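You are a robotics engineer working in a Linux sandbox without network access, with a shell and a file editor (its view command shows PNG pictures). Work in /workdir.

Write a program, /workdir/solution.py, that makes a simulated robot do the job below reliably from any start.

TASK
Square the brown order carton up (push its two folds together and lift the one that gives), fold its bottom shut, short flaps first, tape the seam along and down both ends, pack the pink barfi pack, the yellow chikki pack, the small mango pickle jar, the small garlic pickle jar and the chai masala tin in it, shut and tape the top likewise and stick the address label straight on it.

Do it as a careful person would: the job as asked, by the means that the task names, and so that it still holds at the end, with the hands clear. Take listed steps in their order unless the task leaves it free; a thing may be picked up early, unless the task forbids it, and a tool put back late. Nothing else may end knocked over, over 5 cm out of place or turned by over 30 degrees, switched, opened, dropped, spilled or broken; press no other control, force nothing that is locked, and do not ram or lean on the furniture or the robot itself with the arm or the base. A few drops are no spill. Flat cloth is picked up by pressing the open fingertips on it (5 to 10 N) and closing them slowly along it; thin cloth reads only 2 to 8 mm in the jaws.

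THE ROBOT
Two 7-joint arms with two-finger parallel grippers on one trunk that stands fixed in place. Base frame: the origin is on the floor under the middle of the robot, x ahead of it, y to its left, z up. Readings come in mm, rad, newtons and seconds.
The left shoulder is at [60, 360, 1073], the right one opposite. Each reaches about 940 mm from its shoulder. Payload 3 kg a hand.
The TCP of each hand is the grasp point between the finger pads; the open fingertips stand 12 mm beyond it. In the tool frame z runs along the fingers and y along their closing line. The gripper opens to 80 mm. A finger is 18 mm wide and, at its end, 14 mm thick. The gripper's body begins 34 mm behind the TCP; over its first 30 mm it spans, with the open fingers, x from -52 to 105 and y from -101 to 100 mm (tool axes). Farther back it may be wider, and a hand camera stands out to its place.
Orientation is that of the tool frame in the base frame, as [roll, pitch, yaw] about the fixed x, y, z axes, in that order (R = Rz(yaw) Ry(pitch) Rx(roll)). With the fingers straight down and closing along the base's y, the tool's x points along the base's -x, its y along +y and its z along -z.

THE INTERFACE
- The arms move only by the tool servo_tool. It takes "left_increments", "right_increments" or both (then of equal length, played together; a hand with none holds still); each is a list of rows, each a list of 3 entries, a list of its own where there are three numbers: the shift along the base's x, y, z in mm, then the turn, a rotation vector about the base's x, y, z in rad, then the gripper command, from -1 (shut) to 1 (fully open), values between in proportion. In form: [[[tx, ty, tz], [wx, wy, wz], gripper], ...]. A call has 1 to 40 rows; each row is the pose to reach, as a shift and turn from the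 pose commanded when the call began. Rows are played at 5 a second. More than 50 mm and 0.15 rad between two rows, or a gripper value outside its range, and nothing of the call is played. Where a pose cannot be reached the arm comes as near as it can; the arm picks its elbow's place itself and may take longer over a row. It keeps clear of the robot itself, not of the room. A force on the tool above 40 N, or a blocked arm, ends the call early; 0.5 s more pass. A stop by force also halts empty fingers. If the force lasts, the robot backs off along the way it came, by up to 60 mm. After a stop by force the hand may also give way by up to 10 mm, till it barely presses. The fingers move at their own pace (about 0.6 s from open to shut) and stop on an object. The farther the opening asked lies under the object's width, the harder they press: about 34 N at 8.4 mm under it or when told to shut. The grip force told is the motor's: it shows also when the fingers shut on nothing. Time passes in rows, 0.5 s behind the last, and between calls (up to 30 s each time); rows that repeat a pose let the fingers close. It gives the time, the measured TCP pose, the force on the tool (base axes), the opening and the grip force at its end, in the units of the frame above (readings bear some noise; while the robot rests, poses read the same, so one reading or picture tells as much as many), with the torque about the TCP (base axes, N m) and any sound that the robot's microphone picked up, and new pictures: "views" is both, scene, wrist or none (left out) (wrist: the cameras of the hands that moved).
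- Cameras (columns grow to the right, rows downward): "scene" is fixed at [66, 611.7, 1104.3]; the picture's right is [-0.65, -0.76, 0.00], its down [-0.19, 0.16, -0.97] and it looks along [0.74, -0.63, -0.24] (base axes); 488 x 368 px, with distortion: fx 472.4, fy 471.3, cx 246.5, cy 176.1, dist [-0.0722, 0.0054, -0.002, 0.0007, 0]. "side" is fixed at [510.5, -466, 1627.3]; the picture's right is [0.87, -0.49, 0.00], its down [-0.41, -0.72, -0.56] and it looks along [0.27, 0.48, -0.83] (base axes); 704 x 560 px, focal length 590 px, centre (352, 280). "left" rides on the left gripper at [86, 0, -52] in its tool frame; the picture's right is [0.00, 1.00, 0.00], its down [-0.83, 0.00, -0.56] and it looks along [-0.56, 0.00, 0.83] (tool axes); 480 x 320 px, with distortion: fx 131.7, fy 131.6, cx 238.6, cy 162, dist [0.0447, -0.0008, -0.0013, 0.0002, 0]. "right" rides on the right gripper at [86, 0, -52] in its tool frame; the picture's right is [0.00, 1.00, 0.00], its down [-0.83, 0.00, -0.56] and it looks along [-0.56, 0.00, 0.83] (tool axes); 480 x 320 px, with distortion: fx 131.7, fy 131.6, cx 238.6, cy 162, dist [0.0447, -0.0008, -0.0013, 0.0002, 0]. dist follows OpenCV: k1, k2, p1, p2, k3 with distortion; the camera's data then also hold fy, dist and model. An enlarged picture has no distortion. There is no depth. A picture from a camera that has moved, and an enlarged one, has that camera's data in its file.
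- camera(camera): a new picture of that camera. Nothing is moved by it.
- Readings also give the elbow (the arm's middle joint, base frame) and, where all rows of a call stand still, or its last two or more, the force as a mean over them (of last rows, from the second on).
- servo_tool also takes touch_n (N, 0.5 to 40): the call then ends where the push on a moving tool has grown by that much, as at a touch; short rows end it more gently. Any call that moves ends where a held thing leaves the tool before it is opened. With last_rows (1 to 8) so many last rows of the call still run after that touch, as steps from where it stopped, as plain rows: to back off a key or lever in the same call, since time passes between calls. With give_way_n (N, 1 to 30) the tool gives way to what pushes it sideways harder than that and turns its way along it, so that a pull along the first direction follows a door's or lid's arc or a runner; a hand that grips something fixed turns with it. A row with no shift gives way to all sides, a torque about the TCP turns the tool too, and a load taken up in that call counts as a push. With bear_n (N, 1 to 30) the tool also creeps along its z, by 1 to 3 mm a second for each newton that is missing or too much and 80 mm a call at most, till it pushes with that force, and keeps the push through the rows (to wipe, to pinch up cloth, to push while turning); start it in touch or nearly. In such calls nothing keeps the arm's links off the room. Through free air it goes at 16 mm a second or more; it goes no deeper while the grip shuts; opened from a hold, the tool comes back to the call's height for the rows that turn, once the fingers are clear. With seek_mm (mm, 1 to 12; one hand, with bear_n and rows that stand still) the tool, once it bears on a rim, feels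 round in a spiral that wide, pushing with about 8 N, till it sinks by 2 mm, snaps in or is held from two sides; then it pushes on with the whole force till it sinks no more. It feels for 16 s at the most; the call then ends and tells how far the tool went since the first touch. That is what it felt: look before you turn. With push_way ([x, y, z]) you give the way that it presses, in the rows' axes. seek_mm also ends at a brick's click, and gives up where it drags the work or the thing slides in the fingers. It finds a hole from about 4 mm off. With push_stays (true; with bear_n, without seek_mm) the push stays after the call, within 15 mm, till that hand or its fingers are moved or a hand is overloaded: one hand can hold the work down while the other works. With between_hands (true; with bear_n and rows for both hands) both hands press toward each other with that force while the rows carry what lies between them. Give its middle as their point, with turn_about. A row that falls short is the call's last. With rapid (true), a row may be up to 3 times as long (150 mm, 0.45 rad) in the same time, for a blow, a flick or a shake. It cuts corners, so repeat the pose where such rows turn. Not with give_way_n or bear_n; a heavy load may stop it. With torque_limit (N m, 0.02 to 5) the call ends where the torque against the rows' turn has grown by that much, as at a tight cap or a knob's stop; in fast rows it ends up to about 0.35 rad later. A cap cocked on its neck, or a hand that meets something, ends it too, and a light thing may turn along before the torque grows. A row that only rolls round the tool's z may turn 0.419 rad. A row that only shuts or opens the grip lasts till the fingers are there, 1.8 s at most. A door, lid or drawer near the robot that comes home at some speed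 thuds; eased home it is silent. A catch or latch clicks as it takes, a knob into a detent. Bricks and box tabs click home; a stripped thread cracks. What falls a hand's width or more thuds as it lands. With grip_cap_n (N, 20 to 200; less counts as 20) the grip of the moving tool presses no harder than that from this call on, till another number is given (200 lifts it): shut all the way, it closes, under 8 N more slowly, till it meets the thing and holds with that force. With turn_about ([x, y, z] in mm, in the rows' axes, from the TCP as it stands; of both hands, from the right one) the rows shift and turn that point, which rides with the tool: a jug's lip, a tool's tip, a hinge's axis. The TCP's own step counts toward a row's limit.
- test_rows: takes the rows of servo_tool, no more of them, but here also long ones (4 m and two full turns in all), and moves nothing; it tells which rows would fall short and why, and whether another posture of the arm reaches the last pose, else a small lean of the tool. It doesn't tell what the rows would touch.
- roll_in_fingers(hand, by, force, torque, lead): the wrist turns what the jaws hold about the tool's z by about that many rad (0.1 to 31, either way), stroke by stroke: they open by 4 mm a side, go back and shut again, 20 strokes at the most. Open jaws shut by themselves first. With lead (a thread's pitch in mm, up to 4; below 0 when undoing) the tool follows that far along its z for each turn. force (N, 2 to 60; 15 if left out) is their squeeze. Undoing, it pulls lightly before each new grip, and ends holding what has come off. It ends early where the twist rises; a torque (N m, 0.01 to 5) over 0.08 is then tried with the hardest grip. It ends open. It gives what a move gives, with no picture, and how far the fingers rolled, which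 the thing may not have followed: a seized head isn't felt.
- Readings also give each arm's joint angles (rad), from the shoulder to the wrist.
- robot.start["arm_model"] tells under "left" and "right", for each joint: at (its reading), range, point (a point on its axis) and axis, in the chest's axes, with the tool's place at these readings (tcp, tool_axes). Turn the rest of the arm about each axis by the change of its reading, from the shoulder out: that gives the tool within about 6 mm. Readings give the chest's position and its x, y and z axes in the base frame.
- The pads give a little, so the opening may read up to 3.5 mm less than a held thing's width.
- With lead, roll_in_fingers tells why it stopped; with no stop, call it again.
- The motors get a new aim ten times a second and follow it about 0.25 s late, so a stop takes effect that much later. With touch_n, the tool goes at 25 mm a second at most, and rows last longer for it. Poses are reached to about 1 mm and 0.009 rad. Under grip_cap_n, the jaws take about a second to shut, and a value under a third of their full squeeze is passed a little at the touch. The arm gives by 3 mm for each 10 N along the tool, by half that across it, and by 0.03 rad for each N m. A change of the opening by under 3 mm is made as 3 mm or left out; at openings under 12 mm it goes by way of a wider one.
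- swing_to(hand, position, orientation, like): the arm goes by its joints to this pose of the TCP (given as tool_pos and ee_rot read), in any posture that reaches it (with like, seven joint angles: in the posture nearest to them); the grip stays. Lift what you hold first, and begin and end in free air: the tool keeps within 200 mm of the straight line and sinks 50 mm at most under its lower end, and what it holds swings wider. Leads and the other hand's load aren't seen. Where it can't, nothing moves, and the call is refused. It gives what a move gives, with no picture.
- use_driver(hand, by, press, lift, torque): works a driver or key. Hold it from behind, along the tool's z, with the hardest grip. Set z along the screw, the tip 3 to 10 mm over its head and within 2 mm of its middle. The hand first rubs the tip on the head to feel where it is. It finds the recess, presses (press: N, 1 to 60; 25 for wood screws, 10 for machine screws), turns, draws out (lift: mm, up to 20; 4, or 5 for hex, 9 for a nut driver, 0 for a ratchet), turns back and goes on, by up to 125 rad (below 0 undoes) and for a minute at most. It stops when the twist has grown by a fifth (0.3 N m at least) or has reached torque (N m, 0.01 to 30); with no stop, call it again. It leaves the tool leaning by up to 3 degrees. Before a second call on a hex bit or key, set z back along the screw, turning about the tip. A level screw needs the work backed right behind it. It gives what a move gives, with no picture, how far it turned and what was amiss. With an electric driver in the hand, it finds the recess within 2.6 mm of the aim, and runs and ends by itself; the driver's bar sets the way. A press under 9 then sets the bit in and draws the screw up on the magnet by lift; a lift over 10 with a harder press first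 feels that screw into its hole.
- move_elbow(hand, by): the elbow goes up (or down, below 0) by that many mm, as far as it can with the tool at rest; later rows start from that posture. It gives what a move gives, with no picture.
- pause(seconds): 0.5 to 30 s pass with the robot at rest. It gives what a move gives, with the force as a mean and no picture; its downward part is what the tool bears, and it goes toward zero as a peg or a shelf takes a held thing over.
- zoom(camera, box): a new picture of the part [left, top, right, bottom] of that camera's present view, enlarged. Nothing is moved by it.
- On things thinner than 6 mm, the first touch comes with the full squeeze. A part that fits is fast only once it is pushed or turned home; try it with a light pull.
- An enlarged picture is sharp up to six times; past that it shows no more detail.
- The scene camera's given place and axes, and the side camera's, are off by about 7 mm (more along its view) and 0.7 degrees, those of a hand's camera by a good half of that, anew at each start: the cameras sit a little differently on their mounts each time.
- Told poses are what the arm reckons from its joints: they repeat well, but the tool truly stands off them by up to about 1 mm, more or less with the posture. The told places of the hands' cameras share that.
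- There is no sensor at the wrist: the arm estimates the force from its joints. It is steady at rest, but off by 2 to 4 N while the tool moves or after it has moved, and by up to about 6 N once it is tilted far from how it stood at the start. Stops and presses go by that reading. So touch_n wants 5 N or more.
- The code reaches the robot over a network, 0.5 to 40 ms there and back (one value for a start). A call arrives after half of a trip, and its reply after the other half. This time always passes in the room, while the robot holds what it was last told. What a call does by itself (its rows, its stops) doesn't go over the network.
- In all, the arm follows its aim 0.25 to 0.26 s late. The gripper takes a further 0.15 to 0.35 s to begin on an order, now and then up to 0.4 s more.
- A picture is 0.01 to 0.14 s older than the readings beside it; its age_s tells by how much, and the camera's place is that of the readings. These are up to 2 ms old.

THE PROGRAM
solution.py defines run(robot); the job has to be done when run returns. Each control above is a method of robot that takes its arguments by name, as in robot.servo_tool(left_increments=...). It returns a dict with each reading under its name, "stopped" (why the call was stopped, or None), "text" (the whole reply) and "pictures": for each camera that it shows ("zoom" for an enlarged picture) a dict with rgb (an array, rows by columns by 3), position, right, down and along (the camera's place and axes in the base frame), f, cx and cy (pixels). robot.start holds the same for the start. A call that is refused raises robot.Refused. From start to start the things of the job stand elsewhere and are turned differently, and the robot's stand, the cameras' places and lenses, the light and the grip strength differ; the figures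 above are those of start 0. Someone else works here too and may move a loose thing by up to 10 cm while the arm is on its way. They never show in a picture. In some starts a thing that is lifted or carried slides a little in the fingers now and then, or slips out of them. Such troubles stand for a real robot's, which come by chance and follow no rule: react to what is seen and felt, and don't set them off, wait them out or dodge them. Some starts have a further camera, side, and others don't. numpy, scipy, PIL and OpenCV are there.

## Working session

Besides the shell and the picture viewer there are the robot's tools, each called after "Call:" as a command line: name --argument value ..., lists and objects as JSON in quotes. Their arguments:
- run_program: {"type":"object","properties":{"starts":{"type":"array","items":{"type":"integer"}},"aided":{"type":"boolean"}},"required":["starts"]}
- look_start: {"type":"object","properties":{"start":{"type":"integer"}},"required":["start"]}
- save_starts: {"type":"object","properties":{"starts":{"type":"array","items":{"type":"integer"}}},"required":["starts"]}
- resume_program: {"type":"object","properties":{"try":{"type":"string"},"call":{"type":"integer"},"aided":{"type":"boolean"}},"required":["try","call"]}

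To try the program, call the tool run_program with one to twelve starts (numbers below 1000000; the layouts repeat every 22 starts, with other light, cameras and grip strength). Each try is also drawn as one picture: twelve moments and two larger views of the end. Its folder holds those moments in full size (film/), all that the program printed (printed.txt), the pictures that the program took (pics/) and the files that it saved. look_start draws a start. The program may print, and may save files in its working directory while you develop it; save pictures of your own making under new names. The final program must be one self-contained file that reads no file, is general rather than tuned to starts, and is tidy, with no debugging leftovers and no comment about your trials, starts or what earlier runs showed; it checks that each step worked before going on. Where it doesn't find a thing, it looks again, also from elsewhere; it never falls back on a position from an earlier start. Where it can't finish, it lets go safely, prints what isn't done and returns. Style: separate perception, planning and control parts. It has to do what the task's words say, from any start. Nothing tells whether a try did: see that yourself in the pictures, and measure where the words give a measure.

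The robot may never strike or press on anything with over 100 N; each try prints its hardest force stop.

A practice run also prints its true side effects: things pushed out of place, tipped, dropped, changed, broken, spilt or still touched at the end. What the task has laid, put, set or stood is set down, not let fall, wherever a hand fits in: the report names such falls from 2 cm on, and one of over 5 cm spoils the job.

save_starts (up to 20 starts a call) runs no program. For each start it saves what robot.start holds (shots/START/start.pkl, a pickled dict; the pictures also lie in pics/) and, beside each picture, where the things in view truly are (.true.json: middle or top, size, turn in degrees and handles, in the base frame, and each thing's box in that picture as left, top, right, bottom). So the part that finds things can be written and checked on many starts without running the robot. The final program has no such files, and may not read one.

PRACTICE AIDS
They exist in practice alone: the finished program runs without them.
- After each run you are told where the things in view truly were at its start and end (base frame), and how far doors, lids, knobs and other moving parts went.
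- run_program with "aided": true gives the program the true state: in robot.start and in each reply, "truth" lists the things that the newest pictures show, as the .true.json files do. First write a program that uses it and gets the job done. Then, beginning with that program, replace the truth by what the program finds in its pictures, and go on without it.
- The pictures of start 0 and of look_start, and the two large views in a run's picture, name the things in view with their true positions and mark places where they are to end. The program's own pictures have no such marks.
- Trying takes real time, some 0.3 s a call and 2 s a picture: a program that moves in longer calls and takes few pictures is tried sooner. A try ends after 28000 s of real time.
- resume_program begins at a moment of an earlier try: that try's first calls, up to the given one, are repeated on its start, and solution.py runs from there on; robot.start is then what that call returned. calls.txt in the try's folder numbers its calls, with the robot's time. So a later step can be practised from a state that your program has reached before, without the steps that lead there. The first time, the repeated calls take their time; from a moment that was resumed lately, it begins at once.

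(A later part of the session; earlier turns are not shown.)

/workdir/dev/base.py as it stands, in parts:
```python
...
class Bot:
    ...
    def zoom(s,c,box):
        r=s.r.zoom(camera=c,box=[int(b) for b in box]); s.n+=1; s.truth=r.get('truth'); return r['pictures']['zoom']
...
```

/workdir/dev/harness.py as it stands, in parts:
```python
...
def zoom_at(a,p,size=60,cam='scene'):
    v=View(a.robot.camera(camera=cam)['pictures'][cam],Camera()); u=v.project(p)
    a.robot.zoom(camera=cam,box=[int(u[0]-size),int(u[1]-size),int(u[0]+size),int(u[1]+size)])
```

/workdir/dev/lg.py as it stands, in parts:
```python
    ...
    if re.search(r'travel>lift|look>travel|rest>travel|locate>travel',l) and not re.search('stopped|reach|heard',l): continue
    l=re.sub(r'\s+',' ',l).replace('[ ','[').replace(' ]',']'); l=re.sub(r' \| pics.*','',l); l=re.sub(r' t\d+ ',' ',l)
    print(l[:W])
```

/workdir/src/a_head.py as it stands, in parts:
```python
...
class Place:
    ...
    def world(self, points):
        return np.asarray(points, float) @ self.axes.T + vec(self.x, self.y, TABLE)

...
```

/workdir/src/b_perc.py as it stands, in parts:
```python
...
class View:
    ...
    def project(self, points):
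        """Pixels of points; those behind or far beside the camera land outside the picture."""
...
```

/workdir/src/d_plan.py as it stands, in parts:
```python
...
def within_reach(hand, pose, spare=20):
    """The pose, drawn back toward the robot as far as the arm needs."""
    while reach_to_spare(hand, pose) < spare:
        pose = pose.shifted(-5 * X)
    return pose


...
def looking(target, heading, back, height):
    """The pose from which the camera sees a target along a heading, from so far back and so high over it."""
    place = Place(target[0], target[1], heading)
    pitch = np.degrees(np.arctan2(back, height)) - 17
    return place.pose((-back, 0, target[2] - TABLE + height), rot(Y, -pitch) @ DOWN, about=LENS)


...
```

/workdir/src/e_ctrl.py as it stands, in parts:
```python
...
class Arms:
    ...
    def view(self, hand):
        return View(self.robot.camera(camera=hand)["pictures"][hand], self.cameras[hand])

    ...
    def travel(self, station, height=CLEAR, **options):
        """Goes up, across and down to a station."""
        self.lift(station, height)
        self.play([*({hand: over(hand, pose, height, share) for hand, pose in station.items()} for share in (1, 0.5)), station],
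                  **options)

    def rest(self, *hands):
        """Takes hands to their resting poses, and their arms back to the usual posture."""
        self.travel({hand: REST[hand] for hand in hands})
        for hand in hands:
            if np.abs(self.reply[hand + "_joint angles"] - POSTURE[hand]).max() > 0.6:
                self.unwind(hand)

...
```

```bash
cd /workdir; for s in 0 3 5; do echo == $s; grep -n "heard" runs/080_start$s/log.txt | sed 's/  */ /g' | sed 's/ | pics.*//' | awk '{print substr($0,1,90) " ... " substr($0, index($0,"heard"))}' | cut -c1-200; done
```

```text
== 0
148:#150 t382 tape_far_end>roll r[ 870.4 -137.2 1066.1] F[ 4.4 -3.2 -5.8] w22.3 M[-0.29, - ... heard: rip, rip
152:#154 t390 tape_seam>feel r[ 820.9 -116.6 1107. ] F[ 0.7 -1.2 0.6] w21.9 M[0.32, 0.31,  ... heard: rip
154:#156 t394 tape_seam>roll r[ 745.1 -87.6 1106.8] F[ 0.3 -0.1 4.4] w21.9 M[0.48, 0.44, - ... heard: rip, rip
157:#159 t406 tape_seam>roll r[ 509. 2.1 1102. ] F[ 0.1 -2. 6.8] w22.1 M[-0.19, -0.51, -0. ... heard: rip, rip, rip, rip
164:#166 t426 tape_near_end>feel r[393.4 45.5 983.6] F[-4.7 2.3 -5.5] w21.9 M[0.38, 0.51,  ... heard: rip
165:#167 t429 tape_near_end>roll r[395.1 44.5 941.4] F[-5.4 2.9 -5.6] w21.9 M[0.42, 0.66,  ... heard: rip
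168:#170 t435 cut_tape>roll r[ 464.7 18.5 1020.6] F[-4.6 1.3 -4.7] w22.3 M[0.31, 0.85, -0. ... heard: snap
420:#416 t1008 tape_far_end>feel r[ 867. -149. 943.3] F[ 3.7 -0.6 -5.7] w21.9 M[0.06, -0.4 ... heard: rip
421:#417 t1011 tape_far_end>roll r[ 862.5 -147.4 985.1] F[ 4.8 -3.9 -7.9] w22.3 M[0.05, -0 ... heard: snap, rip, snap, rip, snap, rip, rip
427:#423 t1022 tape_seam>feel r[ 814.6 -123.7 1022.7] F[-0.1 -1.9 1.4] w21.9 M[0.35, 0.39, ... heard: rip
429:#425 t1026 tape_seam>roll r[ 741.5 -89.3 1022.7] F[ 1.3 -1.3 4. ] w21.9 M[0.54, 0.45,  ... heard: rip, rip
432:#428 t1038 tape_seam>roll r[ 512.7 17.3 1017.6] F[-0.1 -0.9 6.2] w22.1 M[0.06, -0.66,  ... heard: rip, rip, rip, rip
439:#435 t1057 tape_near_end>feel r[400. 69.7 902. ] F[-4.8 0.6 -9. ] w21.9 M[0.64, 0.32,  ... heard: rip
440:#436 t1060 tape_near_end>roll r[400.7 69.2 859.9] F[-6.5 1.6 -5.8] w21.9 M[0.51, 0.68, ... heard: rip, snap, rip
443:#439 t1066 cut_tape>roll r[468.7 37.5 938.8] F[-3.2 2.4 -7.6] w22.3 M[0.66, 0.58, -0.0 ... heard: snap
== 3
133:#134 t356 tape_far_end>feel r[ 879.5 -134.1 1026.3] F[ 4.4 -4.3 -2.2] w21.8 M[-0.34, - ... heard: rip
134:#135 t359 tape_far_end>roll r[ 875.6 -133.6 1066.7] F[ 9.1 -5.1 -3.8] w21.8 M[-0.55, - ... heard: rip
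139:#140 t368 tape_seam>feel r[ 822.3 -112.7 1106.3] F[ 2.6 -4.7 1.2] w21.8 M[-0.07, 0.13, ... heard: rip
142:#143 t373 tape_seam>roll r[ 746.4 -85.7 1105.7] F[ 3.5 -2.7 10. ] w21.8 M[-0.14, 0.3,  ... heard: rip, rip
145:#146 t385 tape_seam>roll r[ 509.2 1. 1101.7] F[ 5. -3.6 13.1] w21.8 M[-0.5, -0.95, 1.1 ... heard: rip, rip, rip, rip
151:#152 t403 tape_near_end>feel r[393. 42.1 985.1] F[ 2. -3.9 -3.7] w21.8 M[0.03, -0.01,  ... heard: rip
153:#154 t407 tape_near_end>roll r[394.2 42.4 942.8] F[-3.5 -2.8 -1.6] w21.8 M[-0.04, 0.32 ... heard: rip
156:#157 t414 cut_tape>roll r[ 463.7 17.2 1021.6] F[-3.2 -1.6 -0.8] w22.4 M[0.05, 0.5, 0.7 ... heard: snap
408:#403 t986 tape_far_end>roll r[ 864.1 -145.1 983.8] F[ 8.6 -6.8 -3.5] w21.8 M[-0.44, -1 ... heard: rip, snap, rip, snap, rip, rip
414:#409 t996 tape_seam>feel r[ 813.3 -121.1 1022. ] F[ 5. -3.5 4.1] w21.8 M[-0.05, 0.12,  ... heard: rip
416:#411 t1000 tape_seam>roll r[ 739.5 -87.3 1021.9] F[ 4.6 -4.6 6.5] w21.8 M[0.12, 0.18,  ... heard: rip, rip
419:#414 t1012 tape_seam>roll r[ 509.8 17. 1017.4] F[ 5.5 -3.9 9.5] w21.8 M[-0.62, -0.81,  ... heard: rip, rip, rip, rip
428:#423 t1034 tape_near_end>feel r[398.5 66.6 901.6] F[-1.5 -1.7 -3.1] w21.8 M[0.08, 0.24 ... heard: rip
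429:#424 t1036 tape_near_end>roll r[399.5 65.9 859.7] F[-4.7 -0.8 -1. ] w21.8 M[-0.04, 0.3 ... heard: rip, snap, rip
432:#427 t1043 cut_tape>roll r[466.7 35.4 937.9] F[-1.4 -1. -1.3] w22.4 M[0.13, 0.56, 0.87 ... heard: snap
== 5
144:#145 t375 tape_far_end>feel r[ 879.1 -132.9 1025.3] F[ 1.9 -2.5 -2.5] w22.1 M[-0.01, - ... heard: rip
146:#147 t379 tape_far_end>roll r[ 870.7 -130.7 1067.1] F[ 2.8 -3.4 -2.7] w22.8 M[-0.18, - ... heard: rip
150:#151 t387 tape_seam>feel r[ 822.2 -111.9 1107.6] F[-1.6 0.1 2. ] w22.1 M[0.1, 0.29, 0. ... heard: rip
153:#154 t392 tape_seam>roll r[ 746.3 -83.6 1107. ] F[-0.1 -1.2 9.8] w22.1 M[0.06, 0.64, - ... heard: rip, rip
156:#157 t404 tape_seam>roll r[ 508.7 4.6 1101.3] F[-1.3 -2.3 10.7] w22.1 M[-0.55, -0.49,  ... heard: rip, rip, rip, rip
165:#166 t428 tape_near_end>roll r[396.9 46. 942.6] F[-5.9 -0.1 -1.5] w22.1 M[0.0, 0.79, 0 ... heard: rip, rip
169:#170 t435 cut_tape>roll r[ 471.3 18.3 1024.9] F[-2.8 -1.2 -2.3] w22.8 M[0.16, 0.37, -0 ... heard: snap
421:#416 t1009 tape_far_end>roll r[ 860.4 -150.4 983.8] F[ 2.2 -3.7 -4.6] w22.4 M[-0.13, - ... heard: rip, snap, rip
426:#421 t1018 tape_seam>feel r[ 809.8 -126. 1022.9] F[-0.7 -2.5 1.7] w22.1 M[0.04, 0.6, 0 ... heard: rip
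428:#423 t1022 tape_seam>roll r[ 737.1 -91.8 1022.7] F[-0.1 -3. 4.7] w21.8 M[0.01, 0.5, 0. ... heard: rip, rip
431:#426 t1034 tape_seam>roll r[ 507.6 16.2 1017.8] F[-0.7 -3.1 7.1] w22.1 M[-0.3, -0.32,  ... heard: rip, rip, rip, rip
439:#434 t1054 tape_near_end>feel r[398.4 67.1 901.9] F[-4.2 -0.4 -2.6] w21.8 M[-0.04, 0.5 ... heard: rip
440:#435 t1057 tape_near_end>roll r[399.3 66.7 859.2] F[-4.6 0.2 -3.5] w21.8 M[0.14, 0.65, ... heard: rip, snap, rip
441:#436 t1061 cut_tape>roll r[449.3 43.4 924.5] F[-2.4 -0.9 -4.2] w22.8 M[0.2, 0.58, -0.0 ... heard: rip
444:#439 t1065 cut_tape>roll r[471.3 32.9 941.5] F[-3.1 -1. -3.5] w22.8 M[0.0, 0.56, -0.19 ... heard: snap
```

```bash
cd /workdir; cat src/a_head.py; cat src/e_ctrl.py
```

```text
"""Makes up, packs, seals and labels the brown order carton.

Lengths are in mm, angles in degrees, forces in N, all in the base frame unless a
carton frame is named (x along the seam away from the robot, y to its left, z up).
The file has four parts: shapes, perception, planning and control; the job comes last.
"""
import contextlib
import itertools
from dataclasses import dataclass, field, replace

import cv2
import numpy as np
from scipy.optimize import least_squares
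from scipy.spatial.transform import Rotation

# ======================================================================== shapes

X, Y, Z = np.eye(3)
HANDS = ("left", "right")
SIDE = {"left": 1, "right": -1}

TABLE = 740.0                       # height of the table's top
BOARD = 3.5                         # thickness of the card
HALF_LONG, HALF_WIDE = 120.0, 85.0  # inside of the carton
HALF_HIGH = 50.0                    # middle of the walls to the long flaps' hinges
FLAP = 86.0
FAR, LEFT, NEAR, RIGHT = range(4)   # order of a carton's flaps


class Trouble(Exception):
    """A step didn't go as it should."""


def vec(*values):
    return np.array(values, float)


def unit(v):
    return np.asarray(v, float) / np.linalg.norm(v)


def sind(angle):
    return np.sin(np.radians(angle))


def cosd(angle):
    return np.cos(np.radians(angle))


def rot(axis, angle):
    return Rotation.from_rotvec(unit(axis) * np.radians(angle)).as_matrix()


def turn_between(a, b):
    """Rotation vector (rad) that takes orientation a to b."""
    return Rotation.from_matrix(b @ a.T).as_rotvec()


def wrap(angle, period=360.0):
    return (angle + period / 2) % period - period / 2


def frame(z, x):
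    """Orientation with the given z axis and its x axis as near to x as can be."""
    z = unit(z)
    x = unit(x - z * (x @ z))
    return np.column_stack([x, np.cross(z, x), z])


def block(xs, ys, zs):
    return np.array(list(itertools.product(xs, ys, zs)), float)


def drum(x, y, radius, zs, sides=24):
    angles = np.arange(sides) * 360 / sides
    return np.array([(x + radius * cosd(a), y + radius * sind(a), z) for z in zs for a in angles])


@dataclass
class Pose:
    """Where a hand's TCP is, how the hand is turned, and its opening (None: as it is)."""
    point: np.ndarray
    axes: np.ndarray
    width: float = None

    def shifted(self, shift):
        return replace(self, point=self.point + shift)

    def raised(self, height):
        return self.shifted(height * Z)

    def opened(self, width):
        return replace(self, width=width)


@dataclass
class Place:
    """A frame on the table: its origin and its turn about the vertical."""
    x: float
    y: float
    yaw: float

    @property
    def xy(self):
        return vec(self.x, self.y)

    @property
    def axes(self):
        return rot(Z, self.yaw)

    def world(self, points):
        return np.asarray(points, float) @ self.axes.T + vec(self.x, self.y, TABLE)

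    def local(self, points):
        return (np.asarray(points, float) - vec(self.x, self.y, TABLE)) @ self.axes

    def pose(self, point, axes, width=None, about=(0, 0, 0)):
        """The pose that has the point about (in the tool frame) at that point of this frame."""
        return Pose(self.world(point - axes @ vec(*about)), self.axes @ axes, width)

    def shifted(self, x=0.0, y=0.0, yaw=0.0):
        return Place(*self.world((x, y, 0))[:2], self.yaw + yaw)

    def toward(self, other, share):
        return Place(*(self.xy + (other.xy - self.xy) * share), self.yaw + (other.yaw - self.yaw) * share)

    def off(self, other):
        """Distance to another place; a degree counts as 2 mm."""
        return float(np.hypot(np.linalg.norm(self.xy - other.xy), 2 * (self.yaw - other.yaw)))


LYING = np.column_stack([Y, Z, X])
STANDING = np.eye(3)
ON_END = rot(Y, 90)


@dataclass
class Carton:
    """The carton, placed by the middle of its walls. Flap angles run from 0 (open) to 90 (shut)."""
    place: Place
    stance: np.ndarray
    skew: float = 90.0              # angle between the walls; about 2 when flat
    upper: np.ndarray = field(default_factory=lambda: np.zeros(4))
    lower: float = 0.0

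    def panels(self):
        """Walls and flaps as convex parts, about the middle of the walls."""
        along, across = HALF_LONG * X, HALF_WIDE * vec(-cosd(self.skew), sind(self.skew), 0)
        walls, flaps = [], []
        for side, (middle, half) in enumerate(((along, across), (across, -along),
                                               (-along, -across), (-across, along))):
            way = unit(half)
            out = vec(way[1], -way[0], 0)
            length = np.linalg.norm(half)
            hinge = HALF_HIGH - (0 if side in (LEFT, RIGHT) else BOARD)
            walls.append(middle + block((-length, length), (0, BOARD), (-hinge, hinge)) @ [way, out, Z])
            for end, angle in ((1, self.upper[side]), (-1, self.lower)):
                tip = end * Z * cosd(angle) - out * sind(angle)
                face = out * cosd(angle) + end * Z * sind(angle)
                sheet = block((BOARD - length, length - BOARD), (0, BOARD), (0, FLAP))
                flaps.append(middle + end * hinge * Z + sheet @ [way, face, tip])
        return np.array(walls + flaps) @ self.stance.T

    def with_flap(self, side, angle):
        return replace(self, upper=np.where(np.arange(4) == side, angle, self.upper))

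    @property
    def middle(self):
        """Height of the middle of the walls over the table."""
        return -self.panels()[..., 2].min()

    @property
    def rim(self):
        """Height of the upper long flaps' hinges over the table."""
        return self.middle + HALF_HIGH

    @property
    def top(self):
        """Height of the shut upper flaps over the table."""
        return self.rim + BOARD

    def parts(self):
        panels = self.panels()
        return list(self.place.world(panels - panels[..., 2].min() * Z))


@dataclass(eq=False)
class Thing:
    """A rigid thing on the table: convex parts in its own frame, and the colour it is known by."""
    name: str
    colour: str
    shape: list
    place: Place = None

    @property
    def size(self):
        return np.ptp(np.vstack(self.shape), axis=0)

    @property
    def is_round(self):
        return len(self.shape[0]) > 8

    def parts(self):
        return [self.place.world(part) for part in self.shape]


def pack(name, colour, length, width, height):
    return Thing(name, colour, [block((-length / 2, length / 2), (-width / 2, width / 2), (0, height))])


def jar(name, colour, height):
    return Thing(name, colour, [drum(0, 0, 27, (0, height))])


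def job_things():
    """The goods in the order of packing, the tape gun (about its grip point) and the label."""
    goods = [jar("mango pickle jar", "orange", 43), jar("chai masala tin", "green", 42),
             pack("barfi pack", "pink", 100, 55, 36), pack("chikki pack", "yellow", 90, 50, 30),
             jar("garlic pickle jar", "red", 43)]
    gun = Thing("tape gun", "red", [block((-105, 26), (-11, 11), (18, 40)), drum(84, 27, 54, (5, 53)),
                                    drum(190, -33, 12, (2, 56), 12)])
    label = Thing("address label", "white", [block((-57, 57), (-38, 38), (74.8, 75))])
    return goods, gun, label


def feeder_under(label):
    return Thing("label feeder", "dark", [block((-33, 85), (-60, 60), (0, 75))], label.place)


# ======================================================================= control

CLEAR = TABLE + 320                 # a hand this high passes over everything


def lean_and_yaw(hand, axes):
    """An orientation as the lean of the fingers (rad, about x and y) and a yaw within the wrist's range."""
    axis = np.cross(-Z, axes[:, 2])
    lean = axis * np.arctan2(np.linalg.norm(axis), -axes[2, 2]) / max(np.linalg.norm(axis), 1e-9)
    upright = Rotation.from_rotvec(-lean).as_matrix() @ axes @ DOWN.T
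    middle = -75 if hand == "left" else 35
    return np.r_[lean[:2], middle + wrap(np.degrees(np.arctan2(upright[1, 0], upright[0, 0])) - middle)]


def turning(hand, start, end):
    """The orientation at each share of a turn that the wrist can make, and the angle that it covers."""
    direct = turn_between(start, end)
    first, last = lean_and_yaw(hand, start), lean_and_yaw(hand, end)

    def at(share):
        if np.linalg.norm(direct) < 0.5:
            return Rotation.from_rotvec(share * direct).as_matrix() @ start
        values = first + share * (last - first)
        return Rotation.from_rotvec(values * (1, 1, 0)).as_matrix() @ rot(Z, values[2]) @ DOWN

    return at, 10 * np.degrees(max(np.linalg.norm(turn_between(at(k / 10), at(k / 10 + 0.1))) for k in range(10)))


class Arms:
    """Moves the hands through poses in the base frame, and takes their pictures."""

    def __init__(self, robot):
        self.robot, self.reply = robot, robot.start
        self.aim = {hand: self.pose(hand) for hand in HANDS}
        self.adrift = set()         # hands whose commanded pose is only roughly known
        self.cameras = {hand: Camera() for hand in HANDS}
        self.heard = ""

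    def pose(self, hand):
        return Pose(vec(*self.reply[hand + "_tool_pos"]),
                    Rotation.from_euler("xyz", self.reply[hand + "_ee_rot"]).as_matrix(), self.width(hand))

    def width(self, hand):
        return self.reply[hand + "_width"]

    def force(self, hand):
        return vec(*self.reply[hand + "_force"])

    def torque(self, hand):
        return vec(*self.reply[hand + "_wrist_torque"])

    def view(self, hand):
        return View(self.robot.camera(camera=hand)["pictures"][hand], self.cameras[hand])

    def wait(self, seconds):
        self.reply = self.robot.pause(seconds=seconds)

    def rows(self, stations, step, turn):
        """The stations with as many more between them as the steps ask for."""
        rows, last = [], self.aim
        for station in stations:
            turns = {hand: turning(hand, last[hand].axes, pose.axes) for hand, pose in station.items()}
            count = max(1, *(int(np.ceil(max(np.linalg.norm(pose.point - last[hand].point) / step, turns[hand][1] / turn) - 1e-6))
                             for hand, pose in station.items()))
            rows += [{hand: Pose(last[hand].point + share * (pose.point - last[hand].point), turns[hand][0](share),
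                                 last[hand].width if pose.width is None else pose.width)
                      for hand, pose in station.items()} for share in np.arange(1, count + 1) / count]
            last = rows[-1]
        return rows

    def play(self, stations, step=40, turn=8, hold=0, **options):
        """Goes through stations. Returns whether a touch that was asked for ended the move."""
        rows = self.rows(stations, step, turn)
        rows += rows[-1:] * hold
        for first in range(0, len(rows), 40):
            batch = rows[first:first + 40]
            increments = {hand + "_increments": [[(row[hand].point - self.aim[hand].point).tolist(),
                                                  turn_between(self.aim[hand].axes, row[hand].axes).tolist(),
                                                  float(np.clip(row[hand].width / 40 - 1, -1, 1))] for row in batch]
                          for hand in batch[0]}
            self.reply = self.robot.servo_tool(**increments, **options)
            self.aim.update(batch[-1])
            self.heard += "".join(line for line in self.reply["text"].splitlines() if line.startswith("heard"))
            stopped, short = self.reply["stopped"], "out of reach" in self.reply["text"]
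            missed = short and any(np.linalg.norm(self.pose(hand).point - self.aim[hand].point) > 8 for hand in batch[0])
            if stopped or missed or "bear_n" in options:
                self.adrift.update(batch[0])
                self.take_as_aim(batch[0])
            if stopped and "as was asked" in stopped:
                return True
            if stopped or missed:
                raise Trouble(stopped or "a pose is out of reach")
        return False

    def take_as_aim(self, hands):
        for hand in hands:
            self.aim[hand] = self.pose(hand).opened(self.aim[hand].width)

    def go(self, hand, *poses, **options):
        return self.play([{hand: pose} for pose in poses], **options)

    def grip(self, hand, width, **options):
        self.go(hand, self.aim[hand].opened(width), hold=4, **options)
        return self.width(hand)

    def lift(self, hands, height, step=40):
        """Raises hands into free air, where their commanded poses can be read off again."""
        lost = self.adrift & set(hands)
        if lost or any(self.aim[hand].point[2] < height - 1 for hand in hands):
            self.play([{hand: over(hand, self.aim[hand], height, share) for hand in hands} for share in (0.5, 1)],
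                      step, hold=2 * bool(lost))
        self.take_as_aim(lost)
        self.adrift -= lost

    def travel(self, station, height=CLEAR, **options):
        """Goes up, across and down to a station."""
        self.lift(station, height)
        self.play([*({hand: over(hand, pose, height, share) for hand, pose in station.items()} for share in (1, 0.5)), station],
                  **options)

    def rest(self, *hands):
        """Takes hands to their resting poses, and their arms back to the usual posture."""
        self.travel({hand: REST[hand] for hand in hands})
        for hand in hands:
            if np.abs(self.reply[hand + "_joint angles"] - POSTURE[hand]).max() > 0.6:
                self.unwind(hand)

    def unwind(self, hand):
        pose = REST[hand]
        self.reply = self.robot.swing_to(hand=hand, position=pose.point.tolist(), like=POSTURE[hand].tolist(),
                                         orientation=Rotation.from_matrix(pose.axes).as_euler("xyz").tolist())
        self.take_as_aim([hand])

    def bear(self, hand, force, *poses, **options):
        """Presses down with a force, through poses if any are given."""
        self.go(hand, self.aim[hand], hold=6, bear_n=force, push_way=[0, 0, -1], **options)
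        if poses:
            level = self.aim[hand].point[2]
            self.go(hand, *(pose.raised(level - pose.point[2]) for pose in poses),
                    step=8, turn=2, hold=1, bear_n=force, push_way=[0, 0, -1])

    def push_at(self, hand, point, normal):
        """The push along a normal on a point of the tool, from the force and the torque together."""
        lever = np.cross(self.aim[hand].axes @ point, normal) / 1000
        return (self.force(hand) @ normal + 75 * self.torque(hand) @ lever) / (1 + 75 * lever @ lever)
```

```bash
cd /workdir/dev; cat x4.py; cat harness.py; cat build.py; ls
```

```text
def experiment(j):
    a=j.arms; c=j.carton
    a.aim['right']=a.aim['right'].opened(0)
    j.carton=replace(c,upper=np.full(4,90.))
    p=a.pose('right'); loc=c.place.local(p.point+p.axes@vec(*ROLLER)); LOG('roller',loc-(0,0,c.top))
    x=loc[0]-2
    j.roll((x+2,-72,168),(x+3,-50,168))
    a.heard=''
    for ang in (145,138,134,131,128):
        j.roll((x+8,-50,ang))
        if 'snap' in a.heard: break
    j.roll((-165, -50, 140), (-175, -40, 145), step=10)
    a.go("right", taping(c, -170, 60, 130), taping(c, -100, 100, 130), step=25)
    zoom_at(a,c.place.world((-124,0,c.top-30)),42)
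    v=View(a.robot.camera(camera='scene')['pictures']['scene'],Camera())
    LOG([v.project(c.place.world((-124,0,c.top-d))) for d in (0,30,60)])


# ---- dev harness
import pickle, time as _time, traceback
np.set_printoptions(precision=1, suppress=True, linewidth=250)
_CLS={c.__name__:c for c in (Pose,Place,Carton,Thing,Camera,Slot)}
_CONST={'LYING':LYING,'STANDING':STANDING,'ON_END':ON_END}
def freeze(o,seen):
    for k,v in _CONST.items():
        if o is v: return ('@const',k)
    if type(o).__name__ in _CLS:
        if isinstance(o,Thing):
            if id(o) in seen: return ('@ref',id(o))
            seen.add(id(o))
        return ('@obj',type(o).__name__,id(o),{k:freeze(v,seen) for k,v in o.__dict__.items()})
    if isinstance(o,(list,tuple,set)): return ('@'+type(o).__name__,[freeze(v,seen) for v in o])
    if isinstance(o,dict): return {k:freeze(v,seen) for k,v in o.items()}
    return o
def thaw(o,seen):
    if isinstance(o,dict): return {k:thaw(v,seen) for k,v in o.items()}
    if isinstance(o,tuple):
        if o[0]=='@const': return _CONST[o[1]]
        if o[0]=='@ref': return seen[o[1]]
        if o[0]=='@obj':
            x=object.__new__(_CLS[o[1]]); seen[o[2]]=x; x.__dict__.update(thaw(o[3],seen)); return x
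        return {'@list':list,'@set':set,'@tuple':tuple}[o[0]](thaw(v,seen) for v in o[1])
    return o
def LOG(*a):
    with open('log.txt','a') as f: print(*a,file=f)
def DUMP(name,o):
    with open(name,'ab') as f: pickle.dump(o,f)
class Spy:
    def __init__(s,r): s.r=r; s.n=0; s.start=r.start; s.t=0; s.T={}; s.Refused=r.Refused
    def __getattr__(s,k):
        def call(**kw):
            r=getattr(s.r,k)(**kw); s.n+=1; s.t=r.get('time_s',s.t)
            if k in('camera','zoom'):
                T=r.get('truth') or []; T=T['things'] if isinstance(T,dict) else T
                for p in r['pictures'].values(): p['call']=s.n; p['T']={t['name']:t for t in T}; s.T.update(p['T'])
                return r
            st=[f.name for f in traceback.extract_stack() if f.name not in('call','play','go','<module>','run','attempt','wrapped')][-3:]
            o=f"#{s.n} t{s.t:.0f} {'>'.join(st[-2:])}"
            for h in HANDS:
                if h+'_increments' in kw or k!='servo_tool':
                    o+=f" {h[0]}{np.array(r[h+'_tool_pos'])} F{np.array(r[h+'_force'])} w{r[h+'_width']}"+(f" g{r[h+'_grasp_force']}" if 'grip' in st else '')
                    if h=='right' and 15<r['right_width']<36 and r['right_grasp_force']>10: o+=f" M{r['right_wrist_torque']}"
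            ex=[l for l in r['text'].split('\n') if not l.startswith(('time_s','left_','right_','chest','stops so far')) and 'joints allow' not in l]
            LOG(o,' '.join(ex)[:260]); DUMP('q.pk',(s.n,st,r['left_joint angles'],r['right_joint angles']))
            return r
        return call
_View=View.__init__
def _vi(s,picture,camera): _View(s,picture,camera); s.call=picture.get('call'); s.T=picture.get('T',{})
View.__init__=_vi
def tcarton(T):
    o=[]
    for n,t in T.items():
        n=n.replace('brown order carton','C')
        if n=='C': o.append(f"C{t['centre']}y{t['yaw']}t{t['tilt']}")
        elif n=='C inside': o.append(f"in{t['top']}y{t['yaw']}")
        elif 'now' in t and abs(t['now'])>1.5: o.append(f"{''.join(w[0] if i!=1 else w[:2] for i,w in enumerate(n[2:].split()))}={t['now']:.0f}")
    return ' '.join(o)
def fmt(o):
    if isinstance(o,Place): return f"({o.x:.1f},{o.y:.1f},{o.yaw:.1f})"
    if isinstance(o,Carton): return f"{fmt(o.place)} skew{o.skew:.1f} {np.asarray(o.upper)}"
    if isinstance(o,Thing): return o.name
    if isinstance(o,(tuple,list)): return '['+' '.join(map(fmt,o))+']'
    return str(o)
def watch(name):
    f=globals()[name]
    def wrapped(*a,**k):
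        t0=_time.process_time(); VS=a[0] if isinstance(a[0],list) else [a[0]]; cams=[(v.call,v.camera.mount.copy(),v.camera.cast) for v in VS] if name[:4] in('find','cali') else None
        before=freeze(list(a[1:]),set()); r=f(*a,**k); dt=_time.process_time()-t0
        if cams:
            T={}
            for v in VS: T.update(v.T)
            DUMP('seen.pk',(name,cams,before,freeze(r,set()),T)); tr=''
            if name in('find_carton','calibrate','find_carton_among'): tr=tcarton(T)
            elif isinstance(a[1],Thing): tr=' '.join(f"{t.get('centre')}y{t.get('yaw')}t{t.get('tilt')}" for n,t in T.items() if a[1].name in n)
            LOG(f"  {name} {fmt(a[1]) if isinstance(a[1],Thing) else ''} -> {fmt(r)} | {tr} | pics {[c[0] for c in cams][-4:]} {dt:.1f}s")
        else: LOG(f"  {name} -> {fmt(r)} {dt:.1f}s")
        return r
    globals()[name]=wrapped
for _n in [n for n in list(globals()) if n.startswith(('plan_','find_')) and n!='find_edges']+['calibrate']: watch(_n)
class Stop(BaseException): pass
_run=run; _Job=Job
def run(robot):
    spy=Spy(robot)
    class J(_Job):
        def __init__(s,r):
            _Job.__init__(s,r); s.first=0
            if RESUME:
                spy.n,s.first,d,a=pickle.loads(RESUME); seen={}; s.__dict__.update(thaw(d,seen)); s.arms.__dict__.update(thaw(a,seen))
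        def mark(s,i):
            seen=set(); DUMP('state.pk',(spy.n,i,freeze({k:v for k,v in s.__dict__.items() if k not in('arms','first')},seen),freeze({k:v for k,v in s.arms.__dict__.items() if k not in('robot','reply')},seen)))
        def steps(s):
            if 'experiment' in globals():
                s.arms.aim={h:s.arms.pose(h) for h in HANDS}; s.index=s.first; experiment(s); raise Stop()
            def wrap_(i,name,f):
                def g():
                    if i>=UNTIL: raise Stop()
                    s.index=i; s.mark(i); LOG(f'== {i} {name} #{spy.n} t{spy.t:.0f}')
                    try: f()
                    except Trouble as t:
                        LOG('!!',t)
                        if HALT: print('TROUBLE',name,spy.n,t); raise Stop()
                        raise
                return g
            return [(n,wrap_(i,n,f)) for i,(n,f) in enumerate(_Job.steps(s))][s.first:]
    made=[]
    globals()['Job']=lambda r:(made.append(J(r)),made[0])[1]
    try: _run(spy)
    except Stop:
        if getattr(made[0],'index',0)==UNTIL-1: made[0].mark(UNTIL)
    LOG(f'== end #{spy.n} t{spy.t:.0f}')
def zoom_at(a,p,size=60,cam='scene'):
    v=View(a.robot.camera(camera=cam)['pictures'][cam],Camera()); u=v.project(p)
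    a.robot.zoom(camera=cam,box=[int(u[0]-size),int(u[1]-size),int(u[0]+size),int(u[1]+size)])
# build.py [final | until=N halt=0/1 resume=RUN:CALL]
import sys,glob,pickle
src=''.join(open(f).read() for f in sorted(glob.glob('/workdir/src/[a-z]_*.py')))
if 'final' not in sys.argv:
    o=dict(a.split('=') for a in sys.argv[1:]); st=None
    if 'resume' in o:
        r,n=o['resume'].split(':'); d=glob.glob(f'/workdir/runs/{r}*')[0]; f=open(d+'/state.pk','rb')
        while True:
            try: x=pickle.load(f)
            except EOFError: break
            if x[0]==int(n) or 'exp' in o and x[0]<int(n): st=x
        print(d,st[:2]); st=pickle.dumps((int(n),)+st[1:])
    src+=f"\nRESUME={st!r}\nUNTIL={o.get('until',99)}\nHALT={o.get('halt',1)}\n"+open('/workdir/dev/harness.py').read()
    if 'exp' in o: src+=open('/workdir/dev/'+o['exp']+'.py').read()
open('/workdir/solution.py','w').write(src); compile(src,'solution.py','exec')
base.py
build.py
col.py
data.py
e.py
e1.py
e10.py
e11.py
e12.py
e13.py
e14.py
e15.py
e16.py
e17.py
e18.py
e19.py
e2.py
e20.py
e21.py
e22.py
e23.py
e24.py
e25.py
e26.py
e27.py
e28.py
e29.py
e3.py
e4.py
e5.py
e6.py
e7.py
e8.py
e9.py
ed.py
g1.py
g2.py
harness.py
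k1.py
k2.py
kin.py
lay.py
lg.py
lib.py
mk.sh
mont.py
p1.py
plantest.py
pv.py
q1.py
q2.py
q3.py
q4.py
q5.py
r1.py
s1.py
sol_v1.py
sq.py
t1.py
t10.py
t11.py
t12.py
t2.py
t3.py
t4.py
t5.py
t6.py
t7.py
t8.py
t9.py
v1.py
v2.py
v3.py
viz.py
x1.py
x2.py
x3.py
x4.py
```

```bash
cd /workdir; cat src/d_plan.py
```

```text
# ====================================================================== planning
# A station is a dict of poses, by hand, that are to be reached at the same time.

TIPS = (0, 0, 12)                   # the fingertips in the tool frame
LENS = (86, 0, -52)                 # the hand's camera
SNUG = 21                           # so far along the tape gun's handle, a finger lies against its roll
ROLLER = (SNUG - 190, -33, -2)      # the gun's roller when it is held there
DOWN = frame(-Z, -X)                # fingers down, camera toward the robot
CAMERA_LEFT, CAMERA_RIGHT = rot(Z, -90) @ DOWN, rot(Z, 90) @ DOWN
TABLE_TOP = Place(0, 0, 0)
REST = {"left": TABLE_TOP.pose((520, 300, 340), CAMERA_LEFT), "right": TABLE_TOP.pose((520, -380, 340), CAMERA_RIGHT)}
POSTURE = {hand: vec(0.1 * side, -0.27, 0, 2.33, 0, 1.07, -1.55) for hand, side in SIDE.items()}
LANE = 29.5                         # how far off the seam a hand fits in the carton, camera and all
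LABEL_ASIDE = -43                   # the label goes beside the tape
HAND_BODY = np.vstack([
    block((-19, 0, 19), np.linspace(-100, 100, 15), (-34, -58, -83, -108)),
    block((-52, -29), (-17, 17), (-44, -80)),
    [(x, y, z) for x, z in ((100, -51), (113, -70), (93, -84), (80, -64)) for y in (-12, 12)],
    drum(0, 0, 45, (-110, -145, -180, -215, -250), 12)])


def hand_points(pose):
    half = (80 if pose.width is None else pose.width) / 2
    fingers = [(x, side * (half + y), z) for side in (-1, 1) for x in (-9, 9)
               for y, z in ((0, 12), (14, 12), (14, -6), (26, -25))]
    return np.vstack([fingers, HAND_BODY]) @ pose.axes.T + pose.point


def footprint(carton, place):
    half = carton.panels().reshape(-1, 3).max(axis=0)
    return place.world(border(half[0], half[1], 0, 15))


def as_thing(carton, place):
    """The carton at a place as one solid block."""
    corners = carton.panels().reshape(-1, 3)
    half, height = corners.max(axis=0), np.ptp(corners[:, 2])
    return Thing("carton", "card", [block((-half[0], half[0]), (-half[1], half[1]), (0, height))], place)


def clearance(points, things):
    """Least distance from points to the things, each part of which counts as a solid column."""
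    points, least = points[points[:, 2] < TABLE + 300], 100.0
    for thing in things if len(points) else ():
        local = thing.place.local(points)
        for part in thing.shape:
            low, high = part.min(axis=0), part.max(axis=0)
            away, half = np.abs(local - (low + high) / 2)[:, :2], (high - low)[:2] / 2
            if len(part) > 8:
                beside = np.linalg.norm(away, axis=1) - half[0]
            else:
                beside = (away - half).max(axis=1)
            least = min(least, np.maximum(beside, local[:, 2] - high[2]).min())
    return least


def reach_to_spare(hand, pose):
    """How much farther the arm could stretch."""
    fingers = pose.axes[:, 2]
    wrist = pose.point - 207 * fingers - vec(60, 360 * SIDE[hand], 1073)
    return 700 - np.linalg.norm(wrist - 88 * unit(wrist - fingers * (wrist @ fingers)))


def within_reach(hand, pose, spare=20):
    """The pose, drawn back toward the robot as far as the arm needs."""
    while reach_to_spare(hand, pose) < spare:
        pose = pose.shifted(-5 * X)
    return pose


def over(hand, pose, height, share=1):
    """The pose raised by a share of the way to a height, and drawn back if the arm needs that."""
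    rise = share * (height - pose.point[2])
    return within_reach(hand, pose.raised(rise), 5) if rise > 0 else pose


def room(stations, things):
    """The least that is to spare at these stations, in reach or to the things."""
    poses = [entry for station in stations for entry in station.items()]
    return min(min(reach_to_spare(*entry) for entry in poses) + 5,
               clearance(np.vstack([hand_points(pose) for _, pose in poses]), things))


def choose(options, room_of, enough=10):
    """The first option that has room enough, else the one with the most."""
    best, most = None, -np.inf
    for option in options:
        spare = room_of(option)
        if spare >= enough:
            return option
        if spare > most:
            best, most = option, spare
    if most < 0:
        raise Trouble("there is no room for the hands")
    return best


def places(xs, ys, yaws, near):
    """A grid of places, those nearest to a given one first."""
    return sorted((Place(*values) for values in block(xs, ys, yaws)), key=near.off)


def looking(target, heading, back, height):
    """The pose from which the camera sees a target along a heading, from so far back and so high over it."""
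    place = Place(target[0], target[1], heading)
    pitch = np.degrees(np.arctan2(back, height)) - 17
    return place.pose((-back, 0, target[2] - TABLE + height), rot(Y, -pitch) @ DOWN, about=LENS)


def survey_stations(higher):
    """Views of the whole table from both hands."""
    spots = (((600, 280, 320, 0), (600, -60, 290, 0)), ((690, 300, 320, -90), (700, -60, 220, 170)),
             ((680, 120, 260, -90), (690, -230, 260, 90)), ((700, -20, 220, -180), (650, -400, 310, 0)),
             ((600, 0, 290, 0), (790, -330, 310, 0)))
    return [{hand: TABLE_TOP.pose(spot[:3], rot(Z, spot[3]) @ DOWN).raised(higher) for hand, spot in zip(HANDS, pair)}
            for pair in spots]


def carton_views(carton):
    """Stations from which both hands see the carton: the usual one, then others."""
    top = np.vstack(carton.parts())[:, 2].max()
    middle = vec(*carton.place.xy, (TABLE + top) / 2)
    height = max(top + 200, TABLE + 330) - middle[2]
    return [{hand: within_reach(hand, looking(middle, heading + turn, 230, height + lift))
             for hand, heading in zip(HANDS, (-76, 99))} for turn, lift in ((0, 0), (25, 40), (-15, 80))]


def thing_views(thing, missed):
    """Poses from which a hand sees a thing; they are higher and from other sides after each time that it was missed."""
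    corners = np.vstack(thing.parts())
    top = vec(*(corners.min(axis=0) + corners.max(axis=0))[:2] / 2, corners[:, 2].max())
    sights = {"tape gun": ((0, 120, 220), (70, 90, 220)), "address label": ((0, 160, 170), (50, 140, 190))}.get(
        thing.name, ((180, 0, 200), (0, 110, 170), (-90, 110, 170))[:1 + 2 * bool(missed)])
    return [looking(top, heading, back, height + 45 * missed) for heading, back, height in sights]


def folds_pushed(base, angle, gap=0):
    """Both hands at the folds of the lying carton, whose lower wall is at base, with its walls at that angle."""
    def ease(angles, values):
        return np.interp(angle, angles, values)

    press = ease((2, 10, 20, 35, 90), (14, 11, 5, 1.5, 1)) - gap
    heave = ease((12, 30, 65, 80), (0, 1.8, 1.8, 0))
    fold = HALF_LONG * Y + rot(X, -heave) @ vec(0, -2 * (HALF_LONG + HALF_WIDE * cosd(angle)) - BOARD * sind(angle),
                                                BOARD + 2 * HALF_WIDE * sind(angle))
    lean = ease((40, 65), (0, 14))
    axes = rot(X, -lean) @ CAMERA_LEFT
    tip, stub = axes @ vec(-9, 0, 12), axes @ vec(-52, 0, -44)
    height = 2 + 18 * sind(lean) - tip[2] + ease((72, 85), (0, 6))
    slant = angle + heave
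    aside = max(ease((2, 45), (-1.5, 2.5)) - tip[1],
                (BOARD - (height + stub[2] - BOARD) * cosd(slant)) / sind(slant) - stub[1])
    return {"left": base.pose((0, HALF_LONG + aside - press, height), axes, 48),
            "right": base.pose(fold + vec(0, press - 9, ease((2, 30), (4.5, 3))), CAMERA_RIGHT, 48)}


def wall_pushed(base, angle, below):
    """The right hand on the rising end wall of the lying carton, so far below its upper fold."""
    arm = 2 * HALF_WIDE - below
    point = vec(0, 2 - HALF_LONG - arm * cosd(angle) - BOARD * sind(angle), BOARD + arm * sind(angle))
    return base.pose(point, rot(X, 16) @ CAMERA_RIGHT, about=(-9, 0, 12))


def upper_wall_led(base, angle, press=4):
    """The left hand on the upper wall of the lying carton, with its walls at that angle."""
    point = vec(0, 50 - 2 * HALF_WIDE * cosd(angle), 2 * BOARD + (2 * HALF_WIDE - press) * sind(angle))
    return base.pose(point, CAMERA_LEFT, 48, TIPS)


def base_of(carton):
    return carton.place.shifted(0, HALF_WIDE * cosd(carton.skew))


def clamp(carton, target, grip, share, gap=0, lift=0):
    """Both hands holding the carton between them, that share through a quarter turn that ends at target.

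    The grip point is given from the carton's middle; the top turns away from the robot.
    """
    corners = carton.panels().reshape(-1, 3)
    half = (HALF_LONG if carton.stance is LYING else HALF_WIDE) - 3 + gap
    turn = rot(Y, 90 * share)
    point = turn @ grip + (lift - (corners @ turn.T)[:, 2].min()) * Z
    place = carton.place.toward(target, share)
    return {hand: place.pose(point + side * half * Y, turn @ frame(-side * Y, -X), 40, TIPS) for hand, side in SIDE.items()}


def turn_room(carton, target, grip, things):
    stations = [clamp(carton, target, grip, share, gap, lift)
                for share, gap, lift in ((0, 18, 0), (0, 0, 0), (0.15, 0, 12), (0.3, 0, 12), (0.6, 0, 12), (1, 18, 0))]
    return room(stations, things)


STAND_GRIP, FLIP_GRIPS = vec(0, 0, 42), (vec(0, 0, -5), vec(-38, 0, 0))


def plan_standing(carton, things):
    """Where to stand the squared carton up."""
    options = places((660, 675, 690), (-110, -95, -80, -65, -50), (0,), Place(690, -65, 0))
    return choose(options, lambda target: turn_room(carton, target, STAND_GRIP, things))


def drag_way(start, target):
    """First along x, then to the side."""
    return [replace(start, x=target.x), target]


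def plan_squaring(carton, things, may_drag):
    """Where to square the flat carton up, and how far to slide it to the right on the way."""
    def room_at(place):
        base = base_of(replace(carton, place=place))
        corner, _ = drag_way(carton.place, place)
        swept = [footprint(carton, between) for between in (corner, corner.toward(place, 0.5), place)]
        return min(room([folds_pushed(base, carton.skew, 24), folds_pushed(base, max(40, carton.skew))], things),
                   clearance(np.vstack(swept), [thing for thing in things if thing.colour != "white"]) + 6)

    def room_slid(place, slide):
        base = base_of(replace(carton, place=place)).shifted(0, -slide)
        stations = [folds_pushed(base, angle) for angle in (40, 52, 65, 90)] + [{"left": upper_wall_led(base, 131)}]
        return min(room(stations, things), turn_room(Carton(base, LYING), Place(680, base.y, 0), STAND_GRIP, things))

    def slides(place):
        return sorted(np.arange(0, 171, 12), key=lambda slide: abs(place.y + HALF_WIDE - slide + 70))[:7]

    def room_in_all(place):
        spare = room_at(place)
        return spare if spare < 0 else min(spare, max(room_slid(place, slide) for slide in slides(place)))

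    options = [carton.place]
    if may_drag:
        options += places(np.arange(592, 701, 18), np.arange(-100, -19, 16), (-12, -6, 0), replace(carton.place, yaw=0))
    place = choose(options, room_in_all)
    return place, choose(slides(place), lambda slide: room_slid(place, slide), 14)


def flap_edge(angle, half, slip):
    """Fingertips on the edge of a flap at that angle: how far from the carton's middle, how high over the hinge."""
    arm = FLAP - np.interp(angle, (30, 70), (2.5, 0))
    return (half - arm * sind(angle) + BOARD * (cosd(angle) - 0.5) + np.interp(angle, (60, 90), (0, slip)),
            arm * cosd(angle) + BOARD * sind(angle))


def on_short_flap(carton, side, angle):
    out, up = flap_edge(angle, HALF_LONG, 6) if angle <= 90 else (42, (BOARD + 64 * cosd(angle)) / sind(angle))
    lean = np.interp(angle, (20, 60), (12, 0)) if side == FAR else 0
    point = vec(out if side == FAR else -out, LANE - 9, carton.rim - BOARD + up)
    return carton.place.pose(point, rot(X, lean) @ CAMERA_RIGHT, 0, (9, 0, 12))


def on_long_flap(carton, side, angle):
    out, up = flap_edge(angle, HALF_WIDE, 12)
    sign, lean, axes = (1, 35, CAMERA_LEFT) if side == LEFT else (-1, 20, CAMERA_RIGHT)
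    up += 9 * sind(lean) * np.interp(angle, (0, 60), (0.6, 1))
    return carton.place.pose((0, sign * out, carton.rim + up), rot(X, -sign * lean) @ axes, 80, TIPS)


def pinching(carton, place):
    """The right hand on the upright right long flap of a carton at that place."""
    return place.pose((0, -HALF_WIDE - BOARD / 2, carton.rim + FLAP - 16), rot(Z, 180) @ DOWN)


def taping(carton, x, z, angle):
    """The right hand with the gun's roller at x along the seam and z over it; the gun rises at that angle."""
    return carton.place.pose((x, 0, carton.top + z), frame(Y, vec(cosd(angle), 0, sind(angle))), about=ROLLER)


def plan_work_place(upright, things):
    """A place where the carton can be taped and turned over and, if upright, packed."""
    def room_at(place):
        carton = Carton(place, STANDING, lower=90 * upright)
        stations = [{"right": taping(carton, 144, -55, 70)}, {"right": on_short_flap(carton, FAR, 0)}][:1 + upright]
        if upright:
            stations += [{"left": carton.place.pose((35, -LANE, 30), CAMERA_LEFT)}]
            before = Carton(place, ON_END, upper=np.full(4, 90))
        else:
            before = replace(carton, upper=np.full(4, 90))
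        return min(room(stations, things), turn_room(before, before.place, FLIP_GRIPS[upright], things),
                   clearance(footprint(carton, place), things) - 15)

    best = Place(670, -62, -20)
    return choose(places(best.x + np.arange(-20, 11, 5), best.y + np.arange(-32, 17, 8), (-24, -20), best), room_at)


def grip_height(thing):
    return max(thing.size[2] - 18, thing.size[2] / 2) + TIPS[2]


def grasping(thing, place, turn, pitch=0, offset=0):
    """The left hand about one of the goods at a place: turned about the vertical, then pitched away from the robot."""
    return place.pose((offset, 0, grip_height(thing)), rot(Y, -pitch) @ rot(Z, turn) @ DOWN, thing.size[1] + 22)


def plan_grasp(thing, others, pitches):
    """How to take one of the goods, with the first of the pitches that does: place, turn, pitch and offset."""
    if thing.is_round:
        options = [(replace(thing.place, yaw=yaw), turn, pitch, 0) for pitch in pitches
                   for yaw in (0, -30, 30, -60, 60, -90) for turn in ((0,) if pitch else (-180, 0))]
    else:
        options = [(thing.place, turn, pitch, offset) for pitch in pitches
                   for offset in ((0, -15) if pitch else (0,)) for turn in (-180, 0)]

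    def room_for(option):
        pose = grasping(thing, *option)
        return min(room([{"left": pose}, {"left": pose.raised(60)}], others), hand_points(pose)[:, 2].min() - TABLE)

    return choose(options, room_for, 8)


def plan_stopover(thing, grasp, others):
    """A free place, nearer to the robot, for a pack that can't be taken from straight above."""
    def room_at(place):
        outline_points = place.world(border(*thing.size[:2] / 2, 0, 6))
        stations = [{"left": grasping(thing, place, *grasp[1:])}, {"left": grasping(thing, place, -180)}]
        return min(room(stations, others), clearance(outline_points, others))

    options = places(np.arange(640, 801, 20), np.arange(220, 401, 20), (0,), replace(thing.place, x=760))
    return choose(options, room_at, 14)


@dataclass
class Slot:
    """Where one of the goods is set down in the carton; one set down off the middle is pushed to that end."""
    x: float
    side: int                       # 1 left of the seam, -1 right of it
    lean: float = 0

    @property
    def y(self):
        return self.side * (LANE + 52 * (1 - cosd(self.lean)) + 44 * sind(self.lean))

    def pose(self, carton, x, z, width=None, roll=0, inward=0):
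        axes = rot(Y, roll) @ rot(X, self.side * self.lean) @ (CAMERA_RIGHT if self.side > 0 else CAMERA_LEFT)
        return carton.place.pose((x, self.y - self.side * inward, z), axes, width)

    def height(self, thing):
        """Of the hand when the thing stands; the short flaps don't cover the middle of the floor."""
        return grip_height(thing) + (2 * BOARD if self.x else BOARD + 1)

    def takes(self, carton, place):
        """Whether a thing at that place in the carton can be gripped as in this slot."""
        x, y, _ = carton.place.local(place.world(0 * Z))
        return abs(x) < 28 and abs(y - self.y) < 14 and abs(wrap(place.yaw - carton.place.yaw - 90, 180)) < 15

    def way_in(self, carton):
        """Down between the flaps, swerving so that neither side of the hand lands on an edge."""
        swerves = ((250, -6), (155, -6), (135, 4), (100, 0)) if self.lean else ((250, 8), (138, 8), (120, 0))
        return [self.pose(carton, 0, z, inward=inward) for z, inward in swerves]


def plan_packing(goods):
    """The goods in order, each with its slot: two jars at the near end, the barfi at the far one, the rest between."""
    jars = sorted((thing for thing in goods if thing.is_round), key=lambda thing: -thing.place.x)
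    packs = sorted((thing for thing in goods if not thing.is_round), key=lambda thing: -thing.size[0])
    return list(zip(jars[:2] + packs + jars[2:],
                    (Slot(-17, -1), Slot(-17, 1), Slot(17, 1), Slot(0, 1), Slot(0, -1, 20))))


def gun_grasp(gun, along=SNUG, width=52):
    return gun.place.pose((along, 0, 27), DOWN, width)


def label_held(place, point, pitch, width=None):
    """The right hand with its fingers one above the other and their tips at a point."""
    return place.pose(point, frame(vec(cosd(pitch), 0, -sind(pitch)), -Y), width, TIPS)


def label_grasp(label):
    return label_held(label.place, (-43, 0, 85), 38, 40)


def plan_labelling(carton, label, things):
    """A place for the shut carton that leaves the way to the label free."""
    grasp = label_grasp(label)
    way = [grasp.shifted(-back * grasp.axes[:, 2]) for back in (0, 25, 50)]

    def room_at(place):
        return min(clearance(np.vstack([hand_points(pose) for pose in way]), [as_thing(carton, place)]),
                   clearance(footprint(carton, place), things))

    return choose([carton.place] + places((650, 670), np.arange(-60, 101, 20), (-12, 0), carton.place), room_at, 15)
```

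```bash
cd /workdir/dev; cat > x5.py <<'E'
def experiment(j):
    a=j.arms; c=j.carton
    a.rest('left','right')
    def hz(hand,p,size):
        v=a.view(hand); u=v.project(p)
        a.robot.zoom(camera=hand,box=[int(u[0]-size),int(u[1]-size*.8),int(u[0]+size),int(u[1]+size*.8)])
    zoom_at(a,c.place.world((-124,0,55)),50)
    p=c.place.world((-124,0,55))
    a.travel({'right':looking(p,c.place.yaw,130,110)},hold=2); hz('right',p,70)
    p=c.place.world((0,0,107))
    a.travel({'right':looking(p,c.place.yaw+90,60,200)},hold=2); hz('right',p,100)
    p=c.place.world((124,0,55))
    a.travel({'right':within_reach('right',looking(p,c.place.yaw+150,110,170))},hold=2); hz('right',p,60)
E
python3 build.py resume=080_start3:477 exp=x5
```

```text
/workdir/runs/080_start3 (475, 19)
```

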